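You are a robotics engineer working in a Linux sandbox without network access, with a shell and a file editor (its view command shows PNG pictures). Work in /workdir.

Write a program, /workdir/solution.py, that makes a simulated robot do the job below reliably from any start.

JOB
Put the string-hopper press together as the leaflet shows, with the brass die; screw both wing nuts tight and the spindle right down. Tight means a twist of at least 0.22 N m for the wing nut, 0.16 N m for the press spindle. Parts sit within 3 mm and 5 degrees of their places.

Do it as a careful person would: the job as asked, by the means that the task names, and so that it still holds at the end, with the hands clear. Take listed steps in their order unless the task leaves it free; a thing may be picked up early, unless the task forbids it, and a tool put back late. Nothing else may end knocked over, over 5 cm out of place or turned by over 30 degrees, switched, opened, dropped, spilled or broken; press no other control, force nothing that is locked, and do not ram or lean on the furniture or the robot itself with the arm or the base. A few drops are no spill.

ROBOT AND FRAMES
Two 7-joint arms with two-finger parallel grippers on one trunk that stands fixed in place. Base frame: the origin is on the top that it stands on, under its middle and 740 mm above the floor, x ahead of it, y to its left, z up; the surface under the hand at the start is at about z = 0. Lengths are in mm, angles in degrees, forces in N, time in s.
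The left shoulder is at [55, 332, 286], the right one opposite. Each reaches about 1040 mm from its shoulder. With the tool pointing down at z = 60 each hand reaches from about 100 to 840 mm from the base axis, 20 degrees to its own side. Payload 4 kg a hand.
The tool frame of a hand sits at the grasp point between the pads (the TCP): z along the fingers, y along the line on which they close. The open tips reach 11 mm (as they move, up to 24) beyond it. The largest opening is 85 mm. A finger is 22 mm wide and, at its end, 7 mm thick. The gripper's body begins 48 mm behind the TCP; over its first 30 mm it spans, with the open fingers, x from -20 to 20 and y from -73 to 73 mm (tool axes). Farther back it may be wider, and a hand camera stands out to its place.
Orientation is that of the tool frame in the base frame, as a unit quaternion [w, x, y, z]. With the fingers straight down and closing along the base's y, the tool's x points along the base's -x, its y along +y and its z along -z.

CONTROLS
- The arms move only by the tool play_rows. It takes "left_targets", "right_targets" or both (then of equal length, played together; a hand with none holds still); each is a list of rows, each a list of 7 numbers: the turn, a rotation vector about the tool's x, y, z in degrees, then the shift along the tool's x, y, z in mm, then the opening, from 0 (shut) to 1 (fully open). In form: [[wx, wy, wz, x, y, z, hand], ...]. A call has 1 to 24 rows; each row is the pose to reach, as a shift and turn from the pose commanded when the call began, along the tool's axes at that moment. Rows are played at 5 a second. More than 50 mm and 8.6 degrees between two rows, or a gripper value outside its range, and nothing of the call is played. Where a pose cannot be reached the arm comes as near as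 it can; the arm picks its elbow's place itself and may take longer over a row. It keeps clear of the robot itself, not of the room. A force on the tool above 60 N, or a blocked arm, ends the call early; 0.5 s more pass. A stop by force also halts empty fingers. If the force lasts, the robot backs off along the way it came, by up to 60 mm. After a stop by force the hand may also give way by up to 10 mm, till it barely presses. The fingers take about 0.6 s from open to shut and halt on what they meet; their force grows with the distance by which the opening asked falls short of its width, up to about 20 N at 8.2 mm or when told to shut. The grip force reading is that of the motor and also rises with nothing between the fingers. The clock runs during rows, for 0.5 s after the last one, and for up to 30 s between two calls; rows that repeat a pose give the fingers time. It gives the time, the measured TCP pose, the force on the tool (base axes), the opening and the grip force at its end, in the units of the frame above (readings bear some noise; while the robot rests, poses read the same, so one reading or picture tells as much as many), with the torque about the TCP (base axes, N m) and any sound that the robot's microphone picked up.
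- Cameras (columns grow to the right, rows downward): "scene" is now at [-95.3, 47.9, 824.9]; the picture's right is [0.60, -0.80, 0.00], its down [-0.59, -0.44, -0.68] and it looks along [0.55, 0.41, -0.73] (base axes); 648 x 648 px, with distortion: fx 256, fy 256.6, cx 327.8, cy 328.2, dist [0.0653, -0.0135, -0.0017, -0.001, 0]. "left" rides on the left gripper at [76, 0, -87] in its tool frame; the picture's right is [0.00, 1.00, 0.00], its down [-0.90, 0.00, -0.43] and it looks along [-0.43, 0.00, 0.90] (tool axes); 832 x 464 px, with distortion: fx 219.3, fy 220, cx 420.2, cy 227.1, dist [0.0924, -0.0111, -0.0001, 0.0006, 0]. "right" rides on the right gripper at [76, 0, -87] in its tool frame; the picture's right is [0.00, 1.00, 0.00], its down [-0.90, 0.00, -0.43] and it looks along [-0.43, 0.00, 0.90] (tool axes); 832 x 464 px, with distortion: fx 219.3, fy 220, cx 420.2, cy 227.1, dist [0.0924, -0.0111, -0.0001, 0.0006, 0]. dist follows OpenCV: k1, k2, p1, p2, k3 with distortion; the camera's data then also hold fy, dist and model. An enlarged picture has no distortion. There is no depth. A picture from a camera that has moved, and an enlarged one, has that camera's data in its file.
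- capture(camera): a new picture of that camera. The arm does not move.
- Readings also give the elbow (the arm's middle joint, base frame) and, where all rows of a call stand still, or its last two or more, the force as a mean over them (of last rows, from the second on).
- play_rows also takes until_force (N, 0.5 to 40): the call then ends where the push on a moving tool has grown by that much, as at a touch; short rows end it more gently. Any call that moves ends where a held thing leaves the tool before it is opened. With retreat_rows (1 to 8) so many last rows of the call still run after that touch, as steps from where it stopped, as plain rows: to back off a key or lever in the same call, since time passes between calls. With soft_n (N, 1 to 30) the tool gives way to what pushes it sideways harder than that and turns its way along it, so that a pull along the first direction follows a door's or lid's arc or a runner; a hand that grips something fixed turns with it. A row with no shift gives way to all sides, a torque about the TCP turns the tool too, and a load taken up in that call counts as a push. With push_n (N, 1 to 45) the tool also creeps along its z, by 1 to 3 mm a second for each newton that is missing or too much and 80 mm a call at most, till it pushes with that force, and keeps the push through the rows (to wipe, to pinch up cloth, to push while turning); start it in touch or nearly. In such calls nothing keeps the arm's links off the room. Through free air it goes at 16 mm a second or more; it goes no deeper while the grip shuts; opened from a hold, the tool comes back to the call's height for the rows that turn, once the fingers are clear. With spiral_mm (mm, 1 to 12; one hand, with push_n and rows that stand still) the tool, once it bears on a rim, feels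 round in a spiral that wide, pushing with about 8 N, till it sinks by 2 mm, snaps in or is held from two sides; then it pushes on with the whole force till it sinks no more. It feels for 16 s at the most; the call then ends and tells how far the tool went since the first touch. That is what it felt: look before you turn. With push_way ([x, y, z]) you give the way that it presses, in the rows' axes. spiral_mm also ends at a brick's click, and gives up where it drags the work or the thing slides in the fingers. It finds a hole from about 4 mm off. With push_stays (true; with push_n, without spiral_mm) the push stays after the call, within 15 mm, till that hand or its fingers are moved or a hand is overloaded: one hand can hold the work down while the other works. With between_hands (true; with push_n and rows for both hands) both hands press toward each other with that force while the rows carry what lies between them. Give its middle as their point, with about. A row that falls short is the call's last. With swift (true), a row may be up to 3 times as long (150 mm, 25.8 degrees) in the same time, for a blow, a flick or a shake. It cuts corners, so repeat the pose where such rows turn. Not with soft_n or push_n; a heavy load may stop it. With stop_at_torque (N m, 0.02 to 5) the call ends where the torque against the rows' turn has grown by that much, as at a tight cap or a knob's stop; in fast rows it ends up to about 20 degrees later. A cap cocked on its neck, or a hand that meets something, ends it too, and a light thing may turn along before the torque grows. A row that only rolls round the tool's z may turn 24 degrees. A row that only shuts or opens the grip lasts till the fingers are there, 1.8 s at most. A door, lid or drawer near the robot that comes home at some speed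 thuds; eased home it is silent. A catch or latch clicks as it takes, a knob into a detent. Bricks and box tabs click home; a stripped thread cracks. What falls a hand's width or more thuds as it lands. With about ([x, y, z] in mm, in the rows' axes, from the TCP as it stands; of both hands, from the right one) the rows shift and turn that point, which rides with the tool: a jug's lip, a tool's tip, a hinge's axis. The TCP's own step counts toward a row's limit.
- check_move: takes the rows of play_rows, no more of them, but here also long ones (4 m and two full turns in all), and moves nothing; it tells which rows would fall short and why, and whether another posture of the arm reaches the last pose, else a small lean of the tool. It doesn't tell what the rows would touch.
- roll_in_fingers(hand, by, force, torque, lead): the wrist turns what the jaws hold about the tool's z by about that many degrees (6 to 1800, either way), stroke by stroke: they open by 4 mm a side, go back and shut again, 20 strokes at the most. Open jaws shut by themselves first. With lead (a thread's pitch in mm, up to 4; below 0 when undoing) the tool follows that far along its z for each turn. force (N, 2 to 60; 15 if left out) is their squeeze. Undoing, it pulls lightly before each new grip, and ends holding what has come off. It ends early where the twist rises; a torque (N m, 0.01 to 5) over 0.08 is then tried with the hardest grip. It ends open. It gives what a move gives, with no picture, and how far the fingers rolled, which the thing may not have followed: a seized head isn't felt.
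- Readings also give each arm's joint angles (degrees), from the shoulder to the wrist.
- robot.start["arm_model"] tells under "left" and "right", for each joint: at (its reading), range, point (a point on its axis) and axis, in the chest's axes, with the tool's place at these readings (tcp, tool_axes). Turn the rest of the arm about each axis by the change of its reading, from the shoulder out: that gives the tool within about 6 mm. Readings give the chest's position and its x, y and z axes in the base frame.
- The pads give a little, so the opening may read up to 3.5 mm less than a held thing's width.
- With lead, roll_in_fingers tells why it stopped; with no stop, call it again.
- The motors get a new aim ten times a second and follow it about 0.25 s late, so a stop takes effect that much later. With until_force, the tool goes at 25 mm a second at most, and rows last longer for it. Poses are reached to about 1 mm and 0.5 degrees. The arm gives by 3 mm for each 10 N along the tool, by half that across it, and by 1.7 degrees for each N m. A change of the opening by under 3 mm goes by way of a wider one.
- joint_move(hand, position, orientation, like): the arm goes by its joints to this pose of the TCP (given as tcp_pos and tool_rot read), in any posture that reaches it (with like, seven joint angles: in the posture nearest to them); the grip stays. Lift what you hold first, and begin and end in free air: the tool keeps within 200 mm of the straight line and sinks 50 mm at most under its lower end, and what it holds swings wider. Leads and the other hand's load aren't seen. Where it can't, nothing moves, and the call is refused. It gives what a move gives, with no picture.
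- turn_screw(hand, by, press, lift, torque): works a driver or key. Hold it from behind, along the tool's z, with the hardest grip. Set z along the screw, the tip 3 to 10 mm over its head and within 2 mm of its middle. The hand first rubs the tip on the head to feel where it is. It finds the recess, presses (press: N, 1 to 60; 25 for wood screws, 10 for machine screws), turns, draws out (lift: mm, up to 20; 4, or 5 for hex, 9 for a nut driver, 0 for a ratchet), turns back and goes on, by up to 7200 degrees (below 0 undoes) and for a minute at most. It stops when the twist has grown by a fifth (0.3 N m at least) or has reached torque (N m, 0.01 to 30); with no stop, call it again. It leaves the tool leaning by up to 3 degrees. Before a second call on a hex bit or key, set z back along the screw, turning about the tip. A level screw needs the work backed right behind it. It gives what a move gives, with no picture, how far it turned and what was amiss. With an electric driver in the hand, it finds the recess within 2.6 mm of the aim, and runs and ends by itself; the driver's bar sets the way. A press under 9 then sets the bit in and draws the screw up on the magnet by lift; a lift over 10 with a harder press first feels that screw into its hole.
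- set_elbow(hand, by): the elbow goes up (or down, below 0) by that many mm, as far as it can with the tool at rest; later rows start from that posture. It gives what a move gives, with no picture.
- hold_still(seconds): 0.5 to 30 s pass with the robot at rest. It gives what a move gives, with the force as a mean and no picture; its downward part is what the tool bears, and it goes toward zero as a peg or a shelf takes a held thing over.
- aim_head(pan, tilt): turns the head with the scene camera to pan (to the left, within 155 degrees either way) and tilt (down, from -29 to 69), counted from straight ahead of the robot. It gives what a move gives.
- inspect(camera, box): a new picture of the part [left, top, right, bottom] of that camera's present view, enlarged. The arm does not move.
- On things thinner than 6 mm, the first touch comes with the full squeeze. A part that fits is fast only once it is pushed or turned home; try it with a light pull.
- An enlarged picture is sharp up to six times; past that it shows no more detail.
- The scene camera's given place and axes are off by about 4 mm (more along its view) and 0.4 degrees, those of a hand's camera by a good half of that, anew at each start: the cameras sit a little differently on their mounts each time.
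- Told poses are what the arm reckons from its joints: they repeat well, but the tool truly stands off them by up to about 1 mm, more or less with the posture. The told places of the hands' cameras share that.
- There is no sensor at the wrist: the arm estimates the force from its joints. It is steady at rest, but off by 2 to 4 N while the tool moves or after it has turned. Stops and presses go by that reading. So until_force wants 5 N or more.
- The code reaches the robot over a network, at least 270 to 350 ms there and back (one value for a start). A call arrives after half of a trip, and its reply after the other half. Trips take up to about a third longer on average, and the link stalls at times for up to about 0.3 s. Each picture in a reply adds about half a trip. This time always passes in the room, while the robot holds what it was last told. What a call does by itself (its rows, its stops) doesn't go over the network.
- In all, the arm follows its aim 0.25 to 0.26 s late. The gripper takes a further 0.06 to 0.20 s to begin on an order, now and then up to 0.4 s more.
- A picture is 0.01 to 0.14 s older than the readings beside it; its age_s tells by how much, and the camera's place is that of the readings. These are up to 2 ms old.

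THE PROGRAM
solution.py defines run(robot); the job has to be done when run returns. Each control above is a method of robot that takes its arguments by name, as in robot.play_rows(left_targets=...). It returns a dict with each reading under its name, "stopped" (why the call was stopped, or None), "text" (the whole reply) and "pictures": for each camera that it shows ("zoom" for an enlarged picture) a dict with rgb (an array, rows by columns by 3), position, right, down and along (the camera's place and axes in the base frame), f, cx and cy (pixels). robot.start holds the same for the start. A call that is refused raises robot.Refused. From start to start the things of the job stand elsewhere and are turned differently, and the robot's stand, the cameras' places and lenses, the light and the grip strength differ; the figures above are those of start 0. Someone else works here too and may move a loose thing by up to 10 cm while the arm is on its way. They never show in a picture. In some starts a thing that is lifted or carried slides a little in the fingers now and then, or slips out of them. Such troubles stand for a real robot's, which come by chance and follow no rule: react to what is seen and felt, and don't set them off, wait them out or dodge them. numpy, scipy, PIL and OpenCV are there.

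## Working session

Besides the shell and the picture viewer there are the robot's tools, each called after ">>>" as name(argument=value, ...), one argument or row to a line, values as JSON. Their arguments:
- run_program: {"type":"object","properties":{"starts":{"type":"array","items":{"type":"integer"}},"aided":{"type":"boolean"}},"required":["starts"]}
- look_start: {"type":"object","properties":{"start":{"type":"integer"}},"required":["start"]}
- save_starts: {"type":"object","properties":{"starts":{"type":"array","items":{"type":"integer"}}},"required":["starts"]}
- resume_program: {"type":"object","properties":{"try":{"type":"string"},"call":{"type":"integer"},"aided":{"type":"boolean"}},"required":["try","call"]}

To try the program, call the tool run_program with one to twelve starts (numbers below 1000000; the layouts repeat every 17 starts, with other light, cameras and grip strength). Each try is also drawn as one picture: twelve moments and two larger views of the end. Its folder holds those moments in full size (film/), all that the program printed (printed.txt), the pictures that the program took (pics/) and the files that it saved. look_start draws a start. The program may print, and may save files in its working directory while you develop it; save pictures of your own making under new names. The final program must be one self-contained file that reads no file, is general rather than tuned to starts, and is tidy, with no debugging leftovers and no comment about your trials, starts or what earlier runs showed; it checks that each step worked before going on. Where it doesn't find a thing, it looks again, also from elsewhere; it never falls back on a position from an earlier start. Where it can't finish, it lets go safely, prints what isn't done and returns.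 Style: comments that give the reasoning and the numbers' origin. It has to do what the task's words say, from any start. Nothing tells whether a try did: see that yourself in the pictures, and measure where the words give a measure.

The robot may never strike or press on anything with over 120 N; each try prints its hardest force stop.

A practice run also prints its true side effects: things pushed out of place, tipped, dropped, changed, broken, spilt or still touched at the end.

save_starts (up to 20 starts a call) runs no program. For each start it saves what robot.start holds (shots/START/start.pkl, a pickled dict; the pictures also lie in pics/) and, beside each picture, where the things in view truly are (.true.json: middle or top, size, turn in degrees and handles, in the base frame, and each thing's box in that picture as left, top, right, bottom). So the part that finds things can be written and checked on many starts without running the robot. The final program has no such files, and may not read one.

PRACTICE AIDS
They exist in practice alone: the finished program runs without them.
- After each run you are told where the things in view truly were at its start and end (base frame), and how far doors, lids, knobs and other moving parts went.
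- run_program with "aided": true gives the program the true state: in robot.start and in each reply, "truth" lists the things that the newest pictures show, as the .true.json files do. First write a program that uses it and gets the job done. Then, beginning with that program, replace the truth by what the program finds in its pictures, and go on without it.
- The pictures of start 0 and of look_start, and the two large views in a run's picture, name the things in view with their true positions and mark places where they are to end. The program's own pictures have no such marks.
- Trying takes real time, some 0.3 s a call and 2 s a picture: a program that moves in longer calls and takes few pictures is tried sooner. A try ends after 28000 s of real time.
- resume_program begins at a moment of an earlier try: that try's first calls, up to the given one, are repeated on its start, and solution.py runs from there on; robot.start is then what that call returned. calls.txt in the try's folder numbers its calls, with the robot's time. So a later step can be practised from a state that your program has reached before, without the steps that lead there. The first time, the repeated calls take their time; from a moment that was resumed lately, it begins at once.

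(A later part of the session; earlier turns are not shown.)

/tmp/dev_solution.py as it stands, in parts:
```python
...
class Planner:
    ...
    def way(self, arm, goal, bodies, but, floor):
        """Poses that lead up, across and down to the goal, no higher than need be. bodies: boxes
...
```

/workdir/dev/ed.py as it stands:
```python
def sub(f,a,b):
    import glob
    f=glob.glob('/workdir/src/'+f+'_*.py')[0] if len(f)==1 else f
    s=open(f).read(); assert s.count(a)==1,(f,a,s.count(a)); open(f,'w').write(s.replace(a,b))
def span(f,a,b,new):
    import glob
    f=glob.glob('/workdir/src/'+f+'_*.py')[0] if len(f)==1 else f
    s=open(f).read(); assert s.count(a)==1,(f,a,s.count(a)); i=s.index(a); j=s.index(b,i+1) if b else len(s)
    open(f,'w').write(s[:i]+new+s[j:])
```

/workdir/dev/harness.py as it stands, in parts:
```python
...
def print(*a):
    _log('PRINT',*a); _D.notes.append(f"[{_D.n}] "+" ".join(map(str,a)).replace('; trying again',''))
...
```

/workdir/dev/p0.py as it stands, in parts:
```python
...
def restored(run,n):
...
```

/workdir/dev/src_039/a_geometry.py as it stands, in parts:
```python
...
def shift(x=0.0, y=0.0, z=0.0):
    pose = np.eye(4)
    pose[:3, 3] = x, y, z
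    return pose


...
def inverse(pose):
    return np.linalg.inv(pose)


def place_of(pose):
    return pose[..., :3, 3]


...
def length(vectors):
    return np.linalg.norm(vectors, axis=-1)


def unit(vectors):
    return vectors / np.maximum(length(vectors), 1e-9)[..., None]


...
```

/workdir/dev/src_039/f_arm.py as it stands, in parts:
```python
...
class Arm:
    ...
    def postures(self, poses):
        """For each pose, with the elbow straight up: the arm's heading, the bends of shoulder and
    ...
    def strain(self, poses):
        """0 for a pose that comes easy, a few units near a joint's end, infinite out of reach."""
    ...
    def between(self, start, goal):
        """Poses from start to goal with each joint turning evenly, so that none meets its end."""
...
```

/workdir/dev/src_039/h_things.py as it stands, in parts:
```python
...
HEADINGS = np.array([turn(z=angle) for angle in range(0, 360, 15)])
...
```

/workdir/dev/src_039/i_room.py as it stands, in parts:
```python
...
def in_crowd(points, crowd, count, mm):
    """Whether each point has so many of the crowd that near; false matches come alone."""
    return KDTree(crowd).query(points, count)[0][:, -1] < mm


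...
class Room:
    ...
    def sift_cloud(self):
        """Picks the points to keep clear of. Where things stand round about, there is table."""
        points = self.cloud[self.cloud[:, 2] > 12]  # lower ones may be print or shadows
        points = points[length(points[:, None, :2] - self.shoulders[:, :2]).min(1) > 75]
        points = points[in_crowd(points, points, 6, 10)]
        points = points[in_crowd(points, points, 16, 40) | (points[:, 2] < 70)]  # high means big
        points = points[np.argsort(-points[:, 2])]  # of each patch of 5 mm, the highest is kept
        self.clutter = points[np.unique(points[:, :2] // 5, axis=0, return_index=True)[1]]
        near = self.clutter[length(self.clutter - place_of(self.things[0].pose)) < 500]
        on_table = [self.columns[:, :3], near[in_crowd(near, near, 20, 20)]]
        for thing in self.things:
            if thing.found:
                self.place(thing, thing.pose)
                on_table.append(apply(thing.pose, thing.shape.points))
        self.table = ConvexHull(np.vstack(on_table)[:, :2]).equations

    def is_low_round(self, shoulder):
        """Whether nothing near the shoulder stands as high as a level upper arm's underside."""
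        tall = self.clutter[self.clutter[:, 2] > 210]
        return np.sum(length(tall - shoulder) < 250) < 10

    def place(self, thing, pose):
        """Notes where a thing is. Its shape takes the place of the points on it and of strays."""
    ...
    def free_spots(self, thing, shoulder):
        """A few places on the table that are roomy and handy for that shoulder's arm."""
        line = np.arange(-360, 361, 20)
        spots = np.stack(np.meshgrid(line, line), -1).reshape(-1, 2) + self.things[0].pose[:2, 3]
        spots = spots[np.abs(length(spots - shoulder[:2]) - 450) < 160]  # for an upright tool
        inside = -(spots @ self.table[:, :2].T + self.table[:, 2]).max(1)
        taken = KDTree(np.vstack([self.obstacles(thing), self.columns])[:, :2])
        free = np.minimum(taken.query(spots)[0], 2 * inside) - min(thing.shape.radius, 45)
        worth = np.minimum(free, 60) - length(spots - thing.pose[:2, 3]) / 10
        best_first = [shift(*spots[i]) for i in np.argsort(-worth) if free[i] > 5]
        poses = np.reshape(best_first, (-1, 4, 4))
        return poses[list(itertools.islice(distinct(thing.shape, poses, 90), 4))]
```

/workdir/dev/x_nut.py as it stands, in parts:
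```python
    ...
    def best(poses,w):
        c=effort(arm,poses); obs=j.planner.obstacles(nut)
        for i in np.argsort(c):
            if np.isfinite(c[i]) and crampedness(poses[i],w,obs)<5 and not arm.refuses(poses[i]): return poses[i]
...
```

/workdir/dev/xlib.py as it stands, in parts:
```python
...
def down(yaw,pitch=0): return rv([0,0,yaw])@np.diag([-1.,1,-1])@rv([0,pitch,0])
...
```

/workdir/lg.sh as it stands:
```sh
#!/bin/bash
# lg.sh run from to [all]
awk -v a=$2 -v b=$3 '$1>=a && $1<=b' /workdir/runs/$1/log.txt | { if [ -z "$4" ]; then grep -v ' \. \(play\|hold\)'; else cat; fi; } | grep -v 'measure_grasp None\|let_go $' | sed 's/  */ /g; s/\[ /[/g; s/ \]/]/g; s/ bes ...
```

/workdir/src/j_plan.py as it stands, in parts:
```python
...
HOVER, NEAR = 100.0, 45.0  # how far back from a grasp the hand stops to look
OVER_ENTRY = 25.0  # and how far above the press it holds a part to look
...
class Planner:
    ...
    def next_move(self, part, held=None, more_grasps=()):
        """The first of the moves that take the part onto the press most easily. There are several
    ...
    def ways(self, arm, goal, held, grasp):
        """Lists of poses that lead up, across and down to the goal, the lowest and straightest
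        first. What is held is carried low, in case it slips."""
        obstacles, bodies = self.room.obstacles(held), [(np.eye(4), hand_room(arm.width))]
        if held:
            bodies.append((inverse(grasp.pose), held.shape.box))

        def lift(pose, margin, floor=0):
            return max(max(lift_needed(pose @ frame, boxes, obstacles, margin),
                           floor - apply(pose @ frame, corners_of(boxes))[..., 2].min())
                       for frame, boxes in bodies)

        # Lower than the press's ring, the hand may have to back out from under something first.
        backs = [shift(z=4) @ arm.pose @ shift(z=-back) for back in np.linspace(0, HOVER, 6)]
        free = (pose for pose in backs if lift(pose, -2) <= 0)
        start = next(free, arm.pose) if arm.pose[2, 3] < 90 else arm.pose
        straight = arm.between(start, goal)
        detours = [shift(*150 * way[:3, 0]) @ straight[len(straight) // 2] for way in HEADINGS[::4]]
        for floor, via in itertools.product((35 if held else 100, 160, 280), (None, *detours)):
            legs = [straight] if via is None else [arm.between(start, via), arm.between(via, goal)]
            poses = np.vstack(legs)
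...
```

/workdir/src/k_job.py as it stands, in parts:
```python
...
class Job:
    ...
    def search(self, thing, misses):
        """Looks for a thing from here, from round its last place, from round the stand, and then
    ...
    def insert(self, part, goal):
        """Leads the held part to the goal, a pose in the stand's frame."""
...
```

>>> run_program(
  starts=[26,300,302,307,309,310],
  aided=true,
)

```text
start 26: the program ran to its end; ended at 1786 s after 1020 calls; force stops 0; side effects: none; picture: runs/043_start26/film.png
truly, at the start (base frame, mm): press stand middle [197.0, -400.0, 97.0], turned 85.0 degrees; press barrel middle [272.0, -569.0, 28.0], turned 174.0 degrees; wooden piston middle [65.0, -681.0, 36.0], turned 67.0 degrees; press bridge middle [319.0, -300.0, 11.0], turned -89.0 degrees; wing nut middle [356.0, -117.0, 12.0], turned 117.0 degrees; wing nut middle [249.0, -210.0, 12.0], turned 28.0 degrees; press spindle middle [72.0, -116.0, 13.0], turned 174.0 degrees; brown mailer left front ear middle [326.0, 13.0, 2.0], turned to -0.0 degrees (shut 90.0, open 0.0); oil cup middle [318.0, -719.0, 14.0], turned 65.0 degrees; brown mailer left inner wall middle [240.0, -64.0, 2.0], turned to 0.0 degrees (shut 90.0, open 0.0); brown mailer left wall top middle [240.0, -30.0, 2.0], turned to 0.0 degrees (shut 90.0, open 0.0); brown mailer left outer wall middle [240.0, 3.0, 2.0], turned to -0.0 degrees (shut 90.0, open 0.0); brown mailer front wall middle [327.0, 130.0, 2.0], turned to 0.0 degrees (shut 90.0, open 0.0); oil cup middle [232.0, -714.0, 14.0], turned 120.0 degrees
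truly, at the end (base frame, mm): press stand middle [197.0, -400.0, 97.0], turned 85.0 degrees; brass die middle [197.0, -400.0, 74.0], turned 66.0 degrees; press barrel middle [197.0, -400.0, 97.0], turned 128.0 degrees; wooden piston middle [197.0, -401.0, 105.0], turned 107.0 degrees; press bridge middle [198.0, -401.0, 180.0], turned 85.0 degrees; wing nut middle [191.0, -472.0, 197.0], turned 36.0 degrees; wing nut middle [203.0, -329.0, 197.0], turned 85.0 degrees; press spindle middle [198.0, -401.0, 188.0], turned 175.0 degrees; brown mailer right inner wall middle [240.0, 324.0, 2.0], turned to -0.0 degrees (shut 90.0, open 0.0); brown mailer right front ear middle [326.0, 248.0, 2.0], turned to 0.0 degrees (shut 90.0, open 0.0); brown mailer right wall top middle [240.0, 291.0, 2.0], turned to -0.0 degrees (shut 90.0, open 0.0); brown mailer right outer wall middle [240.0, 257.0, 2.0], turned to 0.0 degrees (shut 90.0, open 0.0); oil cup middle [232.0, -714.0, 14.0], turned 120.0 degrees; oil cup middle [318.0, -719.0, 14.0], turned 65.0 degrees
truly, parts that move: brown mailer left front ear turns from 90 (shut) to 0 (open) degrees: -0 at the start, -0 to -0 on the way, -0 at the end; brown mailer left inner wall turns from 90 (shut) to 0 (open) degrees: 0 at the start, 0 to 0.2 on the way, 0.2 at the end; brown mailer left wall top turns from 90 (shut) to 0 (open) degrees: 0 at the start, -0.2 to 0 on the way, -0.2 at the end; brown mailer left outer wall turns from 90 (shut) to 0 (open) degrees: -0 at the start, -0 to -0 on the way, 0 at the end; brown mailer front wall turns from 90 (shut) to 0 (open) degrees: 0 at the start, 0 to 0 on the way, 0 at the end; brown mailer back wall turns from 90 (shut) to 0 (open) degrees: -0 at the start, -0.1 to -0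 on the way, -0 at the end; brown mailer right front ear turns from 90 (shut) to 0 (open) degrees: -0 at the start, -0 to -0 on the way, 0 at the end; brown mailer left back ear turns from 90 (shut) to 0 (open) degrees: 0 at the start, 0 to 0 on the way, -0 at the end
[86] brass die: it is not where it was | [109] brass die: TESTDROP | [429] brass die: it met something on its way in | [431] brass die: the hands find no way to move it | [431] brass die: the hands find no way to move it | [501] barrel: TESTDROP | [588] bridge: TESTDROP | [647] wing nut: TESTDROP | [790] wing nut: TESTDROP | [913] spindle: TESTDROP | [1020] The press is put together and tight. cpu 217 mem 188

start 300: the program ran to its end; ended at 435 s after 347 calls; force stops 0; side effects: press barrel on the floor; picture: runs/043_start300/film.png
truly, at the start (base frame, mm): press stand middle [398.0, 497.0, 97.0], turned 59.0 degrees; brass die middle [335.0, 708.0, 8.0], turned 60.0 degrees; press barrel middle [430.0, 744.0, 28.0], turned 134.0 degrees; wooden piston middle [255.0, 638.0, 36.0], turned -110.0 degrees; press bridge middle [463.0, 370.0, 11.0], turned 41.0 degrees; wing nut middle [225.0, 556.0, 12.0], turned -143.0 degrees; wing nut middle [185.0, 433.0, 12.0], turned 24.0 degrees; press spindle middle [247.0, 411.0, 35.0], turned 52.0 degrees; leaflet middle [218.0, -91.0, 133.0], turned -135.0 degrees; brown mailer tuck flap middle [130.0, 39.0, 2.0], turned to -0.0 degrees (shut 90.0, open 0.0); brown mailer left lid wing middle [149.0, 172.0, 2.0], turned to 0.0 degrees (shut 90.0, open 0.0); leaflet middle [608.0, 310.0, 133.0], turned -134.0 degrees; spindle holder middle [284.0, 360.0, 26.0], turned -135.0 degrees
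truly, at the end (base frame, mm): press stand middle [398.0, 497.0, 97.0], turned 59.0 degrees; brass die middle [398.0, 497.0, 74.0], turned 42.0 degrees; press barrel middle [-2.0, 1395.0, -714.0], turned -114.0 degrees; press bridge middle [463.0, 370.0, 11.0], turned 41.0 degrees; wing nut middle [225.0, 556.0, 12.0], turned -143.0 degrees; wing nut middle [185.0, 433.0, 12.0], turned 24.0 degrees; press spindle middle [247.0, 411.0, 35.0], turned 52.0 degrees; leaflet middle [218.0, -91.0, 133.0], turned -135.0 degrees; spindle holder middle [284.0, 360.0, 26.0], turned -135.0 degrees; brown mailer left lid wing middle [149.0, 172.0, 2.0], turned to 0.0 degrees (shut 90.0, open 0.0); leaflet middle [608.0, 310.0, 133.0], turned -134.0 degrees; brown mailer tuck flap middle [130.0, 39.0, 2.0], turned to -0.0 degrees (shut 90.0, open 0.0); brown mailer left back ear middle [94.0, 242.0, 2.0], turned to 0.0 degrees (shut 90.0, open 0.0)
truly, parts that move: brown mailer tuck flap turns from 90 (shut) to 0 (open) degrees: -0 at the start, -0 to -0 on the way, -0 at the end; brown mailer left lid wing turns from 90 (shut) to 0 (open) degrees: 0 at the start, 0 to 0 on the way, 0 at the end; brown mailer left inner wall turns from 90 (shut) to 0 (open) degrees: 0 at the start, 0 to 0 on the way, 0 at the end; brown mailer left wall top turns from 90 (shut) to 0 (open) degrees: 0 at the start, 0 to 0 on the way, 0 at the end; brown mailer left front ear turns from 90 (shut) to 0 (open) degrees: -0 at the start, -0 to -0 on the way, -0 at the end; brown mailer left outer wall turns from 90 (shut) to 0 (open) degrees: -0 at the start, -0 to -0 on the way, -0 at the end; brown mailer left back ear turns from 90 (shut) to 0 (open) degrees: 0 at the start, 0 to 0 on the way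, 0 at the end; brown mailer lid turns from 90 (shut) to 0 (open) degrees: -0 at the start, -0 to -0 on the way, -0 at the end
[84] brass die: TESTDROP | [132] barrel: TESTDROP | [345] Stopped: the barrel is nowhere to be seen | [347] Not done: barrel, piston, bridge, wing nut, wing nut, spindle cpu 52 mem 195

start 302: the program ran to its end; ended at 476 s after 386 calls; force stops 0; side effects: press barrel on the floor; press barrel was dropped, not set down; picture: runs/043_start302/film.png
truly, at the start (base frame, mm): press stand middle [372.0, 546.0, 97.0], turned -143.0 degrees; brass die middle [157.0, 502.0, 8.0], turned -7.0 degrees; press barrel middle [381.0, 787.0, 28.0], turned 99.0 degrees; wooden piston middle [657.0, 645.0, 36.0], turned 139.0 degrees; press bridge middle [494.0, 468.0, 11.0], turned -141.0 degrees; wing nut middle [182.0, 366.0, 12.0], turned 64.0 degrees; wing nut middle [222.0, 433.0, 12.0], turned 169.0 degrees; press spindle middle [398.0, 322.0, 13.0], turned -42.0 degrees; leaflet middle [218.0, -91.0, 133.0], turned -135.0 degrees; spindle holder middle [283.0, 361.0, 26.0], turned -135.0 degrees; leaflet middle [622.0, 308.0, 133.0], turned -133.0 degrees; star die middle [591.0, 583.0, 8.0], turned 45.0 degrees; brown mailer tuck flap middle [130.0, 39.0, 2.0], turned to -0.0 degrees (shut 90.0, open 0.0); brown mailer left lid wing middle [149.0, 172.0, 2.0], turned to 0.0 degrees (shut 90.0, open 0.0); brown mailer left inner wall middle [88.0, 356.0, 2.0], turned to 0.0 degrees (shut 90.0, open 0.0)
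truly, at the end (base frame, mm): press stand middle [372.0, 546.0, 97.0], turned -143.0 degrees; brass die middle [372.0, 545.0, 74.0], turned -32.0 degrees; press barrel middle [-433.0, 1759.0, -714.0], turned 10.0 degrees; wooden piston middle [657.0, 645.0, 36.0], turned 139.0 degrees; press bridge middle [494.0, 468.0, 11.0], turned -141.0 degrees; wing nut middle [182.0, 366.0, 12.0], turned 64.0 degrees; wing nut middle [222.0, 433.0, 12.0], turned 169.0 degrees; press spindle middle [398.0, 322.0, 13.0], turned -42.0 degrees; spindle holder middle [283.0, 361.0, 26.0], turned -135.0 degrees; leaflet middle [218.0, -91.0, 133.0], turned -135.0 degrees; brown mailer left lid wing middle [149.0, 172.0, 2.0], turned to 0.0 degrees (shut 90.0, open 0.0); brown mailer tuck flap middle [130.0, 39.0, 2.0], turned to -0.0 degrees (shut 90.0, open 0.0); brown mailer left back ear middle [94.0, 242.0, 2.0], turned to 0.0 degrees (shut 90.0, open 0.0); leaflet middle [622.0, 308.0, 133.0], turned -133.0 degrees; brown mailer lid middle [72.0, 97.0, 2.0], turned to -0.0 degrees (shut 90.0, open 0.0)
truly, parts that move: brown mailer tuck flap turns from 90 (shut) to 0 (open) degrees: -0 at the start, -0 to -0 on the way, -0 at the end; brown mailer left lid wing turns from 90 (shut) to 0 (open) degrees: 0 at the start, 0 to 0 on the way, 0 at the end; brown mailer left inner wall turns from 90 (shut) to 0 (open) degrees: 0 at the start, 0 to 0 on the way, 0 at the end; brown mailer left front ear turns from 90 (shut) to 0 (open) degrees: -0 at the start, -0 to -0 on the way, -0 at the end; brown mailer left outer wall turns from 90 (shut) to 0 (open) degrees: -0 at the start, -0 to -0 on the way, -0 at the end; brown mailer left back ear turns from 90 (shut) to 0 (open)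 degrees: 0 at the start, 0 to 0 on the way, 0 at the end; brown mailer front wall turns from 90 (shut) to 0 (open) degrees: 0 at the start, 0 to 0 on the way, 0 at the end; brown mailer left wall top turns from 90 (shut) to 0 (open) degrees: 0 at the start, 0 to 0 on the way, 0 at the end
[83] brass die: TESTDROP | [133] barrel: TESTDROP | [384] Stopped: the barrel is nowhere to be seen | [386] Not done: barrel, piston, bridge, wing nut, wing nut, spindle cpu 68 mem 191

start 307: the program ran to its end; ended at 1048 s after 733 calls; force stops 0; side effects: press barrel was dropped, not set down; press die was dropped, not set down; picture: runs/043_start307/film.png
truly, at the start (base frame, mm): press stand middle [332.0, 585.0, 97.0], turned 72.0 degrees; brass die middle [448.0, 735.0, 8.0], turned -45.0 degrees; press barrel middle [589.0, 630.0, 28.0], turned -105.0 degrees; wooden piston middle [528.0, 685.0, 36.0], turned -20.0 degrees; press bridge middle [493.0, 443.0, 11.0], turned 160.0 degrees; wing nut middle [217.0, 342.0, 12.0], turned -23.0 degrees; wing nut middle [379.0, 376.0, 12.0], turned -35.0 degrees; press spindle middle [392.0, 224.0, 13.0], turned -124.0 degrees; leaflet middle [253.0, -124.0, 133.0], turned -135.0 degrees; brown mailer left lid wing middle [184.0, 137.0, 2.0], turned to 0.0 degrees (shut 90.0, open 0.0); brown mailer tuck flap middle [166.0, 4.0, 2.0], turned to -0.0 degrees (shut 90.0, open 0.0); leaflet middle [601.0, 240.0, 133.0], turned -131.0 degrees; spindle holder middle [318.0, 325.0, 26.0], turned -135.0 degrees; brown mailer lid middle [108.0, 62.0, 2.0], turned to -0.0 degrees (shut 90.0, open 0.0); brown mailer left back ear middle [129.0, 206.0, 2.0], turned to 0.0 degrees (shut 90.0, open 0.0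); brown mailer back wall middle [48.0, 122.0, 2.0], turned to -0.0 degrees (shut 90.0, open 0.0)
truly, at the end (base frame, mm): press stand middle [332.0, 585.0, 97.0], turned 72.0 degrees; brass die middle [332.0, 585.0, 74.0], turned -62.0 degrees; press barrel middle [332.0, 585.0, 97.0], turned 125.0 degrees; wooden piston middle [332.0, 585.0, 105.0], turned 53.0 degrees; press bridge middle [332.0, 586.0, 180.0], turned -108.0 degrees; wing nut middle [305.0, 332.0, 64.0], turned -161.0 degrees; wing nut middle [354.0, 654.0, 197.0], turned 83.0 degrees; press spindle middle [392.0, 224.0, 13.0], turned -124.0 degrees; spindle holder middle [318.0, 325.0, 26.0], turned -135.0 degrees; brown mailer left lid wing middle [184.0, 137.0, 2.0], turned to 0.0 degrees (shut 90.0, open 0.0); brown mailer left back ear middle [129.0, 206.0, 2.0], turned to 0.0 degrees (shut 90.0, open 0.0); leaflet middle [253.0, -124.0, 133.0], turned -135.0 degrees; brown mailer tuck flap middle [166.0, 4.0, 2.0], turned to -0.0 degrees (shut 90.0, open 0.0); brown mailer lid middle [108.0, 62.0, 2.0], turned to -0.0 degrees (shut 90.0, open 0.0); brown mailer left inner wall middle [123.0, 321.0, 2.0], turned to 0.0 degrees (shut 90.0, open 0.0); leaflet middle [601.0, 240.0, 133.0], turned -131.0 degrees
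truly, parts that move: brown mailer left lid wing turns from 90 (shut) to 0 (open) degrees: 0 at the start, 0 to 0 on the way, 0 at the end; brown mailer tuck flap turns from 90 (shut) to 0 (open) degrees: -0 at the start, -0 to -0 on the way, -0 at the end; brown mailer lid turns from 90 (shut) to 0 (open) degrees: -0 at the start, -0 to -0 on the way, -0 at the end; brown mailer left back ear turns from 90 (shut) to 0 (open) degrees: 0 at the start, 0 to 0 on the way, 0 at the end; brown mailer back wall turns from 90 (shut) to 0 (open) degrees: -0 at the start, -0 to -0 on the way, -0 at the end; brown mailer left inner wall turns from 90 (shut) to 0 (open) degrees: 0 at the start, 0 to 0 on the way, 0 at the end; brown mailer left front ear turns from 90 (shut) to 0 (open) degrees: -0 at the start, -0 to -0 on the way, -0 at the end; brown mailer left wall top turns from 90 (shut) to 0 (open) degrees: 0 at the start, 0 to 0 on the way, 0 at the end
[90] brass die: TESTDROP | [142] barrel: TESTDROP | [198] piston: TESTDROP | [283] wing nut: TESTDROP | [404] wing nut: TESTDROP | [731] Stopped: the wing nut is nowhere to be seen | [733] Not done: wing nut, spindle cpu 202 mem 193

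start 309: the program ran to its end; ended at 2121 s after 1185 calls; force stops 0; side effects: press spindle was dropped, not set down; press bridge was dropped, not set down; press die was dropped, not set down; picture: runs/043_start309/film.png
truly, at the start (base frame, mm): press stand middle [373.0, 537.0, 97.0], turned -144.0 degrees; brass die middle [288.0, 673.0, 8.0], turned -93.0 degrees; press barrel middle [526.0, 734.0, 28.0], turned 50.0 degrees; wooden piston middle [460.0, 689.0, 36.0], turned -77.0 degrees; press bridge middle [499.0, 469.0, 11.0], turned 52.0 degrees; wing nut middle [169.0, 530.0, 12.0], turned -128.0 degrees; wing nut middle [176.0, 454.0, 12.0], turned -137.0 degrees; press spindle middle [317.0, 251.0, 13.0], turned 44.0 degrees; leaflet middle [218.0, -91.0, 133.0], turned -135.0 degrees; brown mailer tuck flap middle [130.0, 39.0, 2.0], turned to -0.0 degrees (shut 90.0, open 0.0); leaflet middle [595.0, 282.0, 133.0], turned -133.0 degrees; brown mailer left lid wing middle [149.0, 172.0, 2.0], turned to 0.0 degrees (shut 90.0, open 0.0); brown mailer lid middle [72.0, 97.0, 2.0], turned to -0.0 degrees (shut 90.0, open 0.0); spindle holder middle [283.0, 361.0, 26.0], turned -135.0 degrees
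truly, at the end (base frame, mm): press stand middle [373.0, 537.0, 97.0], turned -144.0 degrees; brass die middle [372.0, 537.0, 74.0], turned -98.0 degrees; press barrel middle [372.0, 538.0, 97.0], turned 108.0 degrees; wooden piston middle [372.0, 538.0, 105.0], turned 70.0 degrees; press bridge middle [374.0, 537.0, 180.0], turned 36.0 degrees; wing nut middle [315.0, 494.0, 197.0], turned -88.0 degrees; wing nut middle [431.0, 579.0, 197.0], turned 86.0 degrees; press spindle middle [448.0, 232.0, 34.0], turned -118.0 degrees; leaflet middle [608.0, 268.0, 133.0], turned -130.0 degrees; leaflet middle [218.0, -91.0, 133.0], turned -135.0 degrees; spindle holder middle [283.0, 361.0, 26.0], turned -135.0 degrees
truly, parts that move: brown mailer tuck flap turns from 90 (shut) to 0 (open) degrees: -0 at the start, -0 to -0 on the way, -0 at the end; brown mailer left lid wing turns from 90 (shut) to 0 (open) degrees: 0 at the start, 0 to 0 on the way, 0 at the end; brown mailer lid turns from 90 (shut) to 0 (open) degrees: -0 at the start, -0 to -0 on the way, -0 at the end; brown mailer left inner wall turns from 90 (shut) to 0 (open) degrees: 0 at the start, 0 to 0 on the way, 0 at the end; brown mailer left wall top turns from 90 (shut) to 0 (open) degrees: 0 at the start, 0 to 0 on the way, 0 at the end; brown mailer left front ear turns from 90 (shut) to 0 (open) degrees: -0 at the start, -0 to -0 on the way, -0 at the end; brown mailer left outer wall turns from 90 (shut) to 0 (open) degrees: -0 at the start, -0 to -0 on the way, -0 at the end; brown mailer left back ear turns from 90 (shut) to 0 (open) degrees: 0 at the start, 0 to 0 on the way, 0 at the end
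| [1049] spindle: the hands find no way to move it | [1055] spindle: the hands find no way to move it | [1076] spindle: the hands find no way to move it | [1081] spindle: the hands find no way to move it | [1086] spindle: the hands find no way to move it | [1091] spindle: the hands find no way to move it | [1117] spindle: the hands find no way to move it | [1122] spindle: the hands find no way to move it | [1128] spindle: the hands find no way to move it | [1134] spindle: the hands find no way to move it | [1139] spindle: the hands find no way to move it | [1145] spindle: the hands find no way to move it | [1150] spindle: the hands find no way to move it | [1152] spindle: the hands find no way to move it | [1162] spindle: the hands find no way to move it | [1182] spindle: the hands find no way to move it | [1182] Stopped: the spindle would not go into its place | [1185] Not done: spindle cpu 607 mem 189

start 310: the program ran to its end; ended at 1392 s after 690 calls; force stops 0; side effects: none; picture: runs/043_start310/film.png
truly, at the start (base frame, mm): press stand middle [235.0, -215.0, 97.0], turned 89.0 degrees; brass die middle [370.0, -481.0, 8.0], turned 74.0 degrees; press barrel middle [388.0, -172.0, 28.0], turned -55.0 degrees; wooden piston middle [183.0, -510.0, 36.0], turned 76.0 degrees; press bridge middle [81.0, -189.0, 11.0], turned -124.0 degrees; wing nut middle [398.0, -54.0, 12.0], turned 22.0 degrees; wing nut middle [328.0, -32.0, 12.0], turned 178.0 degrees; press spindle middle [253.0, 18.0, 12.0], turned 158.0 degrees; oil cup middle [368.0, -569.0, 14.0], turned 65.0 degrees; oil cup middle [369.0, -659.0, 14.0], turned 100.0 degrees; oil cup middle [282.0, -564.0, 14.0], turned 120.0 degrees; oil cup middle [290.0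, -654.0, 14.0], turned 90.0 degrees; brown mailer left inner wall middle [290.0, 86.0, 2.0], turned to -0.0 degrees (shut 90.0, open 0.0); brown mailer left front ear middle [376.0, 163.0, 2.0], turned to -0.0 degrees (shut 90.0, open 0.0); brown mailer left wall top middle [290.0, 120.0, 2.0], turned to -0.0 degrees (shut 90.0, open 0.0); oil cup middle [212.0, -649.0, 14.0], turned 75.0 degrees
truly, at the end (base frame, mm): press stand middle [235.0, -215.0, 97.0], turned 89.0 degrees; brass die middle [235.0, -215.0, 74.0], turned -154.0 degrees; press barrel middle [235.0, -215.0, 97.0], turned -57.0 degrees; wooden piston middle [235.0, -215.0, 105.0], turned -110.0 degrees; press bridge middle [236.0, -215.0, 180.0], turned -91.0 degrees; wing nut middle [234.0, -287.0, 197.0], turned -18.0 degrees; wing nut middle [236.0, -143.0, 197.0], turned -20.0 degrees; press spindle middle [236.0, -215.0, 188.0], turned 57.0 degrees; spindle holder middle [155.0, -55.0, 26.0], turned 90.0 degrees; lotus knob middle [185.0, -575.0, 27.0], turned -90.0 degrees; small bead middle [125.0, -680.0, 7.0], turned 90.0 degrees; oil cup middle [212.0, -649.0, 14.0], turned 75.0 degrees; star die middle [95.0, -430.0, 8.0], turned -90.0 degrees; leaflet middle [-94.0, -800.0, 133.0], turned 90.0 degrees; oil cup middle [282.0, -564.0, 14.0], turned 120.0 degrees
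truly, parts that move: brown mailer left inner wall turns from 90 (shut) to 0 (open) degrees: -0 at the start, -0 to 0.1 on the way, 0 at the end; brown mailer left front ear turns from 90 (shut) to 0 (open) degrees: -0 at the start, -0 to 0.1 on the way, 0.1 at the end; brown mailer left wall top turns from 90 (shut) to 0 (open) degrees: -0 at the start, -0.1 to -0 on the way, -0.1 at the end; brown mailer front wall turns from 90 (shut) to 0 (open) degrees: -0 at the start, -0 to -0 on the way, -0 at the end; brown mailer left outer wall turns from 90 (shut) to 0 (open) degrees: 0 at the start, 0 to 0 on the way, 0 at the end; brown mailer right outer wall turns from 90 (shut) to 0 (open) degrees: -0 at the start, -0 to -0 on the way, -0 at the end; brown mailer right front ear turns from 90 (shut) to 0 (open) degrees: -0 at the start, -0 to -0 on the way, -0 at the end; brown mailer right wall top turns from 90 (shut) to 0 (open) degrees: -0 at the start, -0 to -0 on the way, -0 at the end
[84] brass die: TESTDROP | [131] barrel: TESTDROP | [155] piston: TESTDROP | [249] bridge: TESTDROP | [272] bridge: the arm fell short of its pose | [278] bridge: the arm fell short of its pose | [315] wing nut: TESTDROP | [434] wing nut: TESTDROP | [557] spindle: TESTDROP | [615] spindle: the arm fell short of its pose | [690] The press is put together and tight. cpu 123 mem 182
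```

```bash
cd /workdir; grep -n "TESTDROP" dev/harness.py | cut -c1-220; grep -n -B6 "TESTDROP" dev/harness.py | head -8| cut -c1-220; for s in 300:132 302:133; do ./lg.sh 043_start${s%:*} $((${s#*:}-5)) $((${s#*:}+4)) 1 | grep "play\|next_move\|recogn" | cut -c1-130; done; echo; n=$(grep "spindle: TESTDROP" runs/043_start309/log.txt | awk '{print $1}'); ./lg.sh 043_start309 $((n-8)) 1050 | grep "PRINT\|next_move\|-> spindle True" | cut -c1-165 | head -40
```

```text
109:            raise Trouble('TESTDROP')
103-        _D.tested.add(id(j.held))
104-        if _D.rng.uniform()<DROP:
105-            steps=stepped(s.aim,poses,mm,8); k=int(_D.rng.integers(2,len(steps)-1)) if len(steps)>4 else 1
106-            s.move(steps[:max(k-3,1)],mm=mm); some=steps[max(k-3,1):k+2]; rows=as_rows(s.aim,some,0)
107-            for r in rows[-3:]: r[6]=min(1,(j.grasp.width+16)/85)
108-            s.note(s.robot.play_rows(**{s.side+'_targets':rows})); s.aim=s.pose; s.settle(); s.grip(0)
109:            raise Trouble('TESTDROP')
 127 194.9 next_move -> left w51 c0.0 [429.7 744.1 49.5] h14.8 l179.7 => [397.7 497.2 118.] h-0.9 l179.7 True
 129 198.3 . play [438.9 674.3 165.4] F [0.4 -1.1 -1.9] T [0.02 0.09 -0.03] w 50.5 q [-52 36 -16 85 11 60 23]
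 130 200.1 . play [435.6 617.1 262.6] F [0.6 -1.5 0.3] T [0.05 0.24 -0.08] w 67.2 q [-49 26 -18 83 8 72 23] heard: thud
 132 203.5 . play [435.7 617.3 262.2] F [-0.4 -2. 0.] T [0.1 0.06 -0.08] w 0.0 q [-49 26 -18 83 8 72 23]
 134 206.1 . play [435.7 617.3 262.2] F [0.6 -1.9 0.7] T [0.11 0.17 -0.08] w 14.0 q [-49 26 -18 83 8 72 23]
 135 207.7 . play [436.1 617.5 291.9] F [0. -1.9 0.] T [0.18 0.09 -0.06] w 14.0 q [-49 25 -18 79 8 77 24]
 128 203.4 next_move -> left w51 c0.0 [380.8 787.3 49.6] h44.8 l179.6 => [371.2 545.8 118.7] h7.3 l179.6 True
 130 207.2 . play [396.9 702.8 138.4] F [0.3 2.4 -2.1] T [-0.35 -0.15 -0.05] w 50.4 q [-50 36 -4 89 4 55 13]
 131 209.0 . play [396.2 653.4 249.] F [-0.9 0.5 -0.2] T [-0.12 -0.09 0.03] w 66.8 q [-50 25 -9 86 4 69 16] heard: thud
 133 212.0 . play [396.6 653.6 249.] F [-0.7 0.2 0.4] T [-0.04 -0.09 0.01] w 0.0 q [-50 25 -9 86 4 69 16]
 135 214.5 . play [396.6 653.6 249.] F [-0.6 0.1 0.4] T [-0.05 -0.11 0.01] w 14.0 q [-50 25 -9 86 4 69 16]
 136 215.9 . play [396.6 653.5 279.8] F [-0.1 0.2 -0.6] T [-0.11 -0.13 -0.07] w 14.0 q [-50 23 -9 82 4 74 16]

 583 1077.4 recognise -> spindle True [286.1 283.1 14.8] h43.7 l95.3 m0.48 s0.63 p71 n20 | true [317. 251. 13.] y44.0 t96 err [-0.1 -0.3 -1.9]
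 586 1082.9 next_move -> left w13.4 c0.0 [308.9 259.5 28.2] h133.4 l159.5 => [361.3 547.2 210.1] h141.7 l105.1 True
 591 1093.5 PRINT spindle: TESTDROP; trying again
 598 1099.0 recognise -> spindle True [495.7 200.9 19.5] h-119.2 l100.4 m0.46 s0.64 p64 n30 | true [444. 234. 37.] y-118.0 t142 err [13.4 -12.4 -26.2]
 598 1099.0 next_move -> ? AttributeError("'NoneType' object has no attribute 'arm'")
 598 1099.0 next_move -> ? AttributeError("'NoneType' object has no attribute 'arm'")
 598 1099.0 PRINT spindle: the hands find no way to move it; trying again
 606 1116.5 recognise -> spindle True [497. 206.4 15.4] h-118.2 l90.7 m0.44 s1.00 p93 n31 | true [444. 234. 37.] y-118.0 t142 err [12.8 -6. -20.4]
 606 1116.5 next_move -> ? AttributeError("'NoneType' object has no attribute 'arm'")
 606 1116.5 next_move -> ? AttributeError("'NoneType' object has no attribute 'arm'")
 606 1116.5 PRINT spindle: the hands find no way to move it; trying again
 712 1282.6 recognise -> spindle True [441.4 257. 3.3] h-121.2 l44.3 m0.40 s1.00 p74 n30 | true [448. 232. 34.] y-118.0 t135 err [9.5 -8.3 -20.6]
 714 1282.6 next_move -> left w18 c0.0 [379.8 279.3 70.1] h125.2 l103.6 => [361.5 547.1 245.8] h-38.7 l105.0 True
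 727 1316.1 PRINT spindle: it is not where it was; trying again
 779 1394.3 recognise -> spindle True [-33.7 608.6 23.1] h44.5 l89.5 m0.42 s0.61 p52 n30 | true [448. 232. 34.] y-118.0 t135 err [-450.1 344.6 -10.5]
 781 1394.3 next_move -> left w13.4 c0.0 [-15.9 591.3 41.5] h134.5 l178.1 => [359.9 548.3 203.7] h141.3 l90.0 True
 788 1411.3 PRINT spindle: it is not where it was; trying again
 983 1682.1 recognise -> spindle True [495.5 206.9 17.6] h-118.4 l96.1 m0.46 s1.00 p100 n30 | true [448. 232. 34.] y-118.0 t135 err [6.2 -2.6 -13.5]
 983 1682.1 next_move -> ? AttributeError("'NoneType' object has no attribute 'arm'")
 983 1682.1 next_move -> ? AttributeError("'NoneType' object has no attribute 'arm'")
 983 1682.1 PRINT spindle: the hands find no way to move it; trying again
 988 1700.8 recognise -> spindle True [495.6 206.7 17.7] h-118.4 l96.2 m0.47 s1.00 p105 n31 | true [448. 232. 34.] y-118.0 t135 err [7.1 -3. -17.8]
 988 1700.8 next_move -> ? AttributeError("'NoneType' object has no attribute 'arm'")
 988 1700.8 next_move -> ? AttributeError("'NoneType' object has no attribute 'arm'")
 988 1700.8 PRINT spindle: the hands find no way to move it; trying again
1014 1722.6 recognise -> spindle True [495.2 206.4 17.5] h-118.7 l96.0 m0.49 s1.00 p111 n31 | true [448. 232. 34.] y-118.0 t135 err [8.1 -4.2 -21.4]
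1014 1722.6 next_move -> ? AttributeError("'NoneType' object has no attribute 'arm'")
1014 1722.6 next_move -> ? AttributeError("'NoneType' object has no attribute 'arm'")
1014 1722.6 PRINT spindle: the hands find no way to move it; trying again
1019 1738.2 recognise -> spindle True [495.5 206.8 17.8] h-118.5 l96.2 m0.49 s1.00 p112 n31 | true [448. 232. 34.] y-118.0 t135 err [8.2 -3.8 -21.1]
1019 1738.2 next_move -> ? AttributeError("'NoneType' object has no attribute 'arm'")
1019 1738.2 next_move -> ? AttributeError("'NoneType' object has no attribute 'arm'")
1019 1738.2 PRINT spindle: the hands find no way to move it; trying again
1025 1755.1 recognise -> spindle True [495.9 206.8 17.7] h-118.6 l96.0 m0.46 s1.00 p100 n31 | true [448. 232. 34.] y-118.0 t135 err [8.7 -4. -22.9]
1025 1755.1 next_move -> ? AttributeError("'NoneType' object has no attribute 'arm'")
1025 1755.1 next_move -> ? AttributeError("'NoneType' object has no attribute 'arm'")
1025 1755.1 PRINT spindle: the hands find no way to move it; trying again
1031 1771.8 recognise -> spindle True [495.8 211.1 26.3] h-114.0 l102.5 m0.48 s1.00 p107 n31 | true [448. 232. 34.] y-118.0 t135 err [8.3 -1.7 -17.5]
1031 1771.8 next_move -> ? AttributeError("'NoneType' object has no attribute 'arm'")
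1031 1771.8 next_move -> ? AttributeError("'NoneType' object has no attribute 'arm'")
```

```bash
cd /workdir; cat > dev/c3.py <<'EOF'
import glob,re,sys,numpy as np
from collections import defaultdict
out=defaultdict(list)
for f in sorted(glob.glob('/workdir/runs/*/log.txt')):
    L=open(f).read().splitlines(); last=None
    for i,l in enumerate(L):
        m=re.search(r'\. play +\[([^\]]*)\]',l)
        if m: last=np.array(m.group(1).split(),float)
        m=re.search(r'PRINT (.*?): (TESTDROP|stopped.*held thing left)',l)
        if m and last is not None:
            name=m.group(1); res=None
            for k in L[i:i+900]:
                t=re.search(r'recognise -> '+name+r' True.*true \[([^\]]*)\] y\S+ t(\d+)',k)
                if t: res=np.array(t.group(1).split(),float),int(t.group(2)); break
            out[name].append((last[2],np.hypot(*(res[0]-last)[:2]) if res else 999,res[1] if res else -1,m.group(2)[0]))
for n,v in out.items():
    a=np.array([x[:3] for x in v]); nat=np.array([x[3]=='s' for x in v]); print(n,'natural heights',np.sort(a[nat,0]).astype(int).tolist()[::1+nat.sum()//15])
    for lo,hi in ((0,110),(110,175),(175,400)):
        b=a[(a[:,0]>=lo)&(a[:,0]<hi)]
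        if len(b): print('   ',lo,hi,'n',len(b),'upright',int(np.sum((b[:,2]>=0)&(b[:,2]<15))),'dist',np.percentile(b[:,1],[50,90]).astype(int),'lost',int(np.sum(b[:,2]<0)))
EOF
python3 dev/c3.py
```

```text
piston natural heights [84, 89, 118, 160, 183, 225, 225, 225, 227, 228, 229, 230]
    0 110 n 2 upright 0 dist [ 90 129] lost 0
    110 175 n 5 upright 3 dist [ 52 111] lost 0
    175 400 n 14 upright 5 dist [ 56 128] lost 1
brass die natural heights [43, 90, 125, 167, 240, 242]
    0 110 n 5 upright 5 dist [26 41] lost 0
    110 175 n 7 upright 4 dist [18 62] lost 0
    175 400 n 6 upright 6 dist [38 77] lost 0
wing nut natural heights [47, 52, 69, 114, 169, 185, 197, 202]
    0 110 n 17 upright 12 dist [59 85] lost 0
    110 175 n 8 upright 6 dist [ 20 345] lost 1
    175 400 n 9 upright 6 dist [33 62] lost 0
bridge natural heights [87, 101, 120, 138, 147, 179, 239, 297]
    0 110 n 8 upright 8 dist [13 46] lost 0
    110 175 n 6 upright 4 dist [30 49] lost 0
    175 400 n 9 upright 7 dist [29 45] lost 0
barrel natural heights [145, 188]
    0 110 n 3 upright 3 dist [21 63] lost 0
    110 175 n 7 upright 6 dist [20 48] lost 0
    175 400 n 8 upright 4 dist [ 92 999] lost 2
spindle natural heights [225]
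    0 110 n 1 upright 0 dist [42 42] lost 0
    110 175 n 5 upright 0 dist [ 73 101] lost 0
    175 400 n 3 upright 1 dist [208 225] lost 0
```

```bash
cd /workdir; python3 - <<'EOF'
import sys; sys.path.insert(0,'dev')
from ed import *
s=open('src/j_plan.py').read()
a=s.index('''        # Lower than the press's ring''')
s=s[:a]+'''        def way_by(via, floor):
            legs = [straight] if via is None else [arm.between(start, via), arm.between(via, goal)]
            poses = np.vstack(legs)
            out = poses[:, :2, 3] - arm.shoulder[:2]
            # This far from its column, the hand may turn freely even with the bridge in it.
            poses[:, :2, 3] += unit(out) * np.maximum(180 - length(out), 0)[:, None]
            poses[:, 2, 3] = min(start[2, 3], goal[2, 3])
            lifts = np.array([lift(pose, 18, floor) for pose in poses])  # over half a step of air
            rising, falling = np.maximum.accumulate(lifts), np.maximum.accumulate(lifts[::-1])[::-1]
            # Each height is reached a step early and kept a step longer, so that no corner is cut.
            poses[:, 2, 3] += np.minimum([*rising[1:], rising[-1]], [falling[0], *falling[:-1]])
            return np.array([start, *poses, goal])

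        def risk(way):  # how far the part would fall, summed along the way; the floor is 740 down
            places = place_of(way)
            falls = places[:, 2] + 740 * (self.room.on_table(places) < -30) + 20 * arm.strain(way)
            return length(np.diff(places, axis=0)).clip(1) @ (falls[1:] + falls[:-1])

        # Lower than the press's ring, the hand may have to back out from under something first.
        backs = [shift(z=4) @ arm.pose @ shift(z=-back) for back in np.linspace(0, HOVER, 6)]
        free = (pose for pose in backs if lift(pose, -2) <= 0)
        start = next(free, arm.pose) if arm.pose[2, 3] < 90 else arm.pose
        straight = arm.between(start, goal)
        detours = [shift(*150 * way[:3, 0]) @ straight[len(straight) // 2] for way in HEADINGS[::4]]
        for floor in (35 if held else 100, 160, 280):
            ways = (way_by(via, floor) for via in (None, *detours))
            yield from sorted(ways, key=risk) if held else ways


'''
open('src/j_plan.py','w').write(s)
sub('j','''        first. What is held is carried low, in case it slips."""''','''        first. What is held is carried low and over the table, in case it slips."""''')
sub('i','''        inside = -(spots @ self.table[:, :2].T + self.table[:, 2]).max(1)
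''','')
sub('i','''        free = np.minimum(taken.query(spots)[0], 2 * inside) - min(thing.shape.radius, 45)
''','''        free = (np.minimum(taken.query(spots)[0], 2 * self.on_table(spots))
                - min(thing.shape.radius, 45))
''')
sub('i','''    def is_low_round(self, shoulder):''','''    def on_table(self, points):
        """How far each point is inside the borders of what surely is table."""
        return -(points[:, :2] @ self.table[:, :2].T + self.table[:, 2]).max(1)

    def is_low_round(self, shoulder):''')
sub('i','''        on_table = [self.columns[:, :3], near[in_crowd(near, near, 20, 20)]]''','''        standing = [self.columns[:, :3], near[in_crowd(near, near, 20, 20)]]''')
sub('i','''                on_table.append(apply''','''                standing.append(apply''')
sub('i','''np.vstack(on_table)[:, :2]''','''np.vstack(standing)[:, :2]''')
EOF
cat src/*.py | awk 'length>100'
cat > dev/b3.py <<'EOF'
from p0 import *
import re
from collections import defaultdict
S=defaultdict(list)
for d in sorted(glob.glob('/workdir/runs/036*')+glob.glob('/workdir/runs/04[23]*')):
    run=d.split('/')[-1]
    if not os.path.exists(d+'/log.txt'): continue
    m=re.search(r'checkpoint (\d+)',open(d+'/log.txt').read())
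    rb,TH,arms,room,pl=restored(run,int(m.group(1)))
    for part in TH[1:]:
        if part.pose is not None:
            try:
                mv=pl.next_move(part); arm=mv.arm
                if mv.to_press:
                    arm.pose=arm.aim=mv.start; arm.width=mv.grasp.width; arm.joints[6]=arm.postures(arm.pose)[5]
                    end=(inverse(TH[0].pose)@mv.goal@inverse(mv.grasp.pose))[2,3]-part.seat[2,3]
                    goal=shift(z=part.entry+OVER_ENTRY-end)@mv.goal
                    t0=time.time(); W=list(itertools.islice(pl.ways(arm,goal,part,mv.grasp),int(sys.argv[1]))); dt=time.time()-t0
                    st=min(W,key=lambda w:(len(w),length(np.diff(w[:,:2,3],axis=0)).sum())); L=lambda w:length(np.diff(w[:,:3,3],axis=0)).sum()
                    S[part.name].append((st[:,2,3].max(),W[0][:,2,3].max(),L(st),L(W[0]),W[0] is not st,dt,-room.on_table(place_of(st)).min(),-room.on_table(place_of(W[0])).min()))
            except NoWay: pass
        part.mounted=True; room.place(part,TH[0].pose@part.seat)
for n,v in S.items():
    a=np.array(v); print(n,len(a),'detours',int(a[:,4].sum()),'top straight',np.percentile(a[:,0],[25,50,75,100]).astype(int),'chosen',np.percentile(a[:,1],[25,50,75,100]).astype(int),'len',a[:,2:4].mean(0).astype(int),'t',a[:,5].max().round(1),'beyond',a[:,6:].max(0))
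EOF
cd dev; time python3 b3.py 7
```

```text
brass die 21 detours 17 top straight [215 239 240 243] chosen [135 150 190 220] len [458 461] t 0.7 beyond [-27.7  35.5]
barrel 21 detours 18 top straight [233 260 262 263] chosen [156 158 196 207] len [426 420] t 0.7 beyond [-24.9  11.8]
piston 21 detours 16 top straight [294 295 296 298] chosen [232 233 233 234] len [440 445] t 0.8 beyond [-22.   12.5]
bridge 21 detours 3 top straight [245 246 246 260] chosen [245 246 246 260] len [360 364] t 1.4 beyond [-35.1 -35.1]
spindle 19 detours 4 top straight [260 278 300 330] chosen [259 278 292 330] len [515 503] t 3.2 beyond [-79.8 -79.8]
wing nut 9 detours 4 top straight [245 245 245 245] chosen [245 245 245 245] len [419 429] t 1.2 beyond [-9.4 25.2]
real	3m55.950s
user	3m54.091s
sys	0m0.948s
```

```bash
cd /workdir; python3 - <<'EOF'
import sys; sys.path.insert(0,'dev')
from ed import *
sub('j','''        def risk(way):  # how far the part would fall, summed along the way; the floor is 740 down
            places = place_of(way)
            falls = places[:, 2] + 740 * (self.room.on_table(places) < -30) + 20 * arm.strain(way)
            return length(np.diff(places, axis=0)).clip(1) @ (falls[1:] + falls[:-1])
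''','''        def risk(way):
            """How far the part would fall, summed along the way. It would roll some 30 mm, and
            the floor is 740 further down. Of ways that are alike in this, an easy one is best."""
            places = place_of(way)
            over_edge = 1 / (1 + np.exp(self.room.on_table(places) / 30))
            falls = places[:, 2] + 740 * over_edge + 20 * arm.strain(way)
            return length(np.diff(places, axis=0)).clip(1) @ (falls[1:] + falls[:-1])
''')
EOF
cat src/*.py | awk 'length>100'
./lg.sh 043_start309 586 591 1 | grep play | cut -c1-120; ./lg.sh 043_start26 105 440 | grep "PRINT\|next_move -> [lr]\|-> brass die True" | cut -c1-165 | head -20;  ./lg.sh 043_start26 109 400 | grep "brass die False" | awk '{print $1, $11, $12, $(NF-2), $(NF-1), $NF}' | tr -d '[]' | awk '$4*$4+$5*$5<900' | head -12 | tr '\n' '|'
```

```text
 588 1089.0 . play [320.4 349.1 216.4] F [-4.5 2.1 -0.5] T [-0.3 -0.53 0.64] w 13.5 q [-34 28 8 114 -32 85 -81]
 589 1090.9 . play [359.5 424.1 253.4] F [-3.4 5.6 0.8] T [-0.58 -0.33 0.29] w 29.6 q [-54 31 9 113 -45 91 -54] heard: t
 591 1093.5 . play [359.6 424.5 253.] F [-2.3 5.6 1.4] T [-0.57 -0.29 0.14] w 0.0 q [-54 31 9 113 -45 91 -54]
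 109 164.7 PRINT brass die: TESTDROP; trying again
 398 504.5 recognise -> brass die True [204.5 -406.5 69.4] h84.2 l12.4 m0.92 s0.77 p354 n26 | true [204. -405. 78.] y67.0 t12 err [-0.8 -0.3 -0.8]
 398 504.5 next_move -> right w58 c0.0 [208.9 -403.4 96.9] h-14.2 l129.7 => [205.5 -400.5 92.] h-5.2 l120.0 True
 407 521.2 next_move -> right w58 c0.0 [208.9 -403.4 96.9] h-14.2 l129.7 => [205.5 -400.5 92.] h-5.2 l120.0 True
 412 528.9 recognise -> brass die True [204.2 -406. 69.7] h84.6 l12.6 m0.78 s1.00 p235 n21 | true [204. -405. 78.] y67.0 t12 err [-1.2 0.1 -0.5]
 415 533.6 recognise -> brass die True [204.3 -405.9 69.6] h84.5 l12.6 m0.78 s0.98 p233 n20 | true [204. -405. 78.] y67.0 t12 err [-1. 0.2 -0.6]
 418 540.4 next_move -> right w58 c0.0 [208.9 -402.7 97.3] h-13.7 l130.0 => [205.8 -400.3 92.1] h-5.3 l119.9 True
 429 571.9 PRINT brass die: it met something on its way in; trying again
 431 574.5 PRINT brass die: the hands find no way to move it; trying again
 431 574.5 PRINT brass die: the hands find no way to move it; trying again
126 h85.0 l1.3 -6.4 5.9 -5.8|150 h85.0 l1.4 -6.8 4.7 -5.8|154 h-179.4 l154.9 -11.9 11.6 -45.7|209 h84.9 l0.1 -7.4 5.2 -4.5|222 h84.9 l1.0 -5.6 1.6 -4.7|258 h84.9 l0.4 -5.2 5.4 -4.7|274 h-179.9 l12.3 1.2 -11.7 -49.8|277 h-179.9 l12.4 1.2 -11.7 -49.8|279 h-179.6 l12.8 3. -12.1 -51.1|286 h84.8 l1.3 -6.7 5.7 -1.4|316 h84.9 l0.8 -6.9 4.9 -3.6|325 h-179.9 l179.4 -18.7 -10.5 -57.2|
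```

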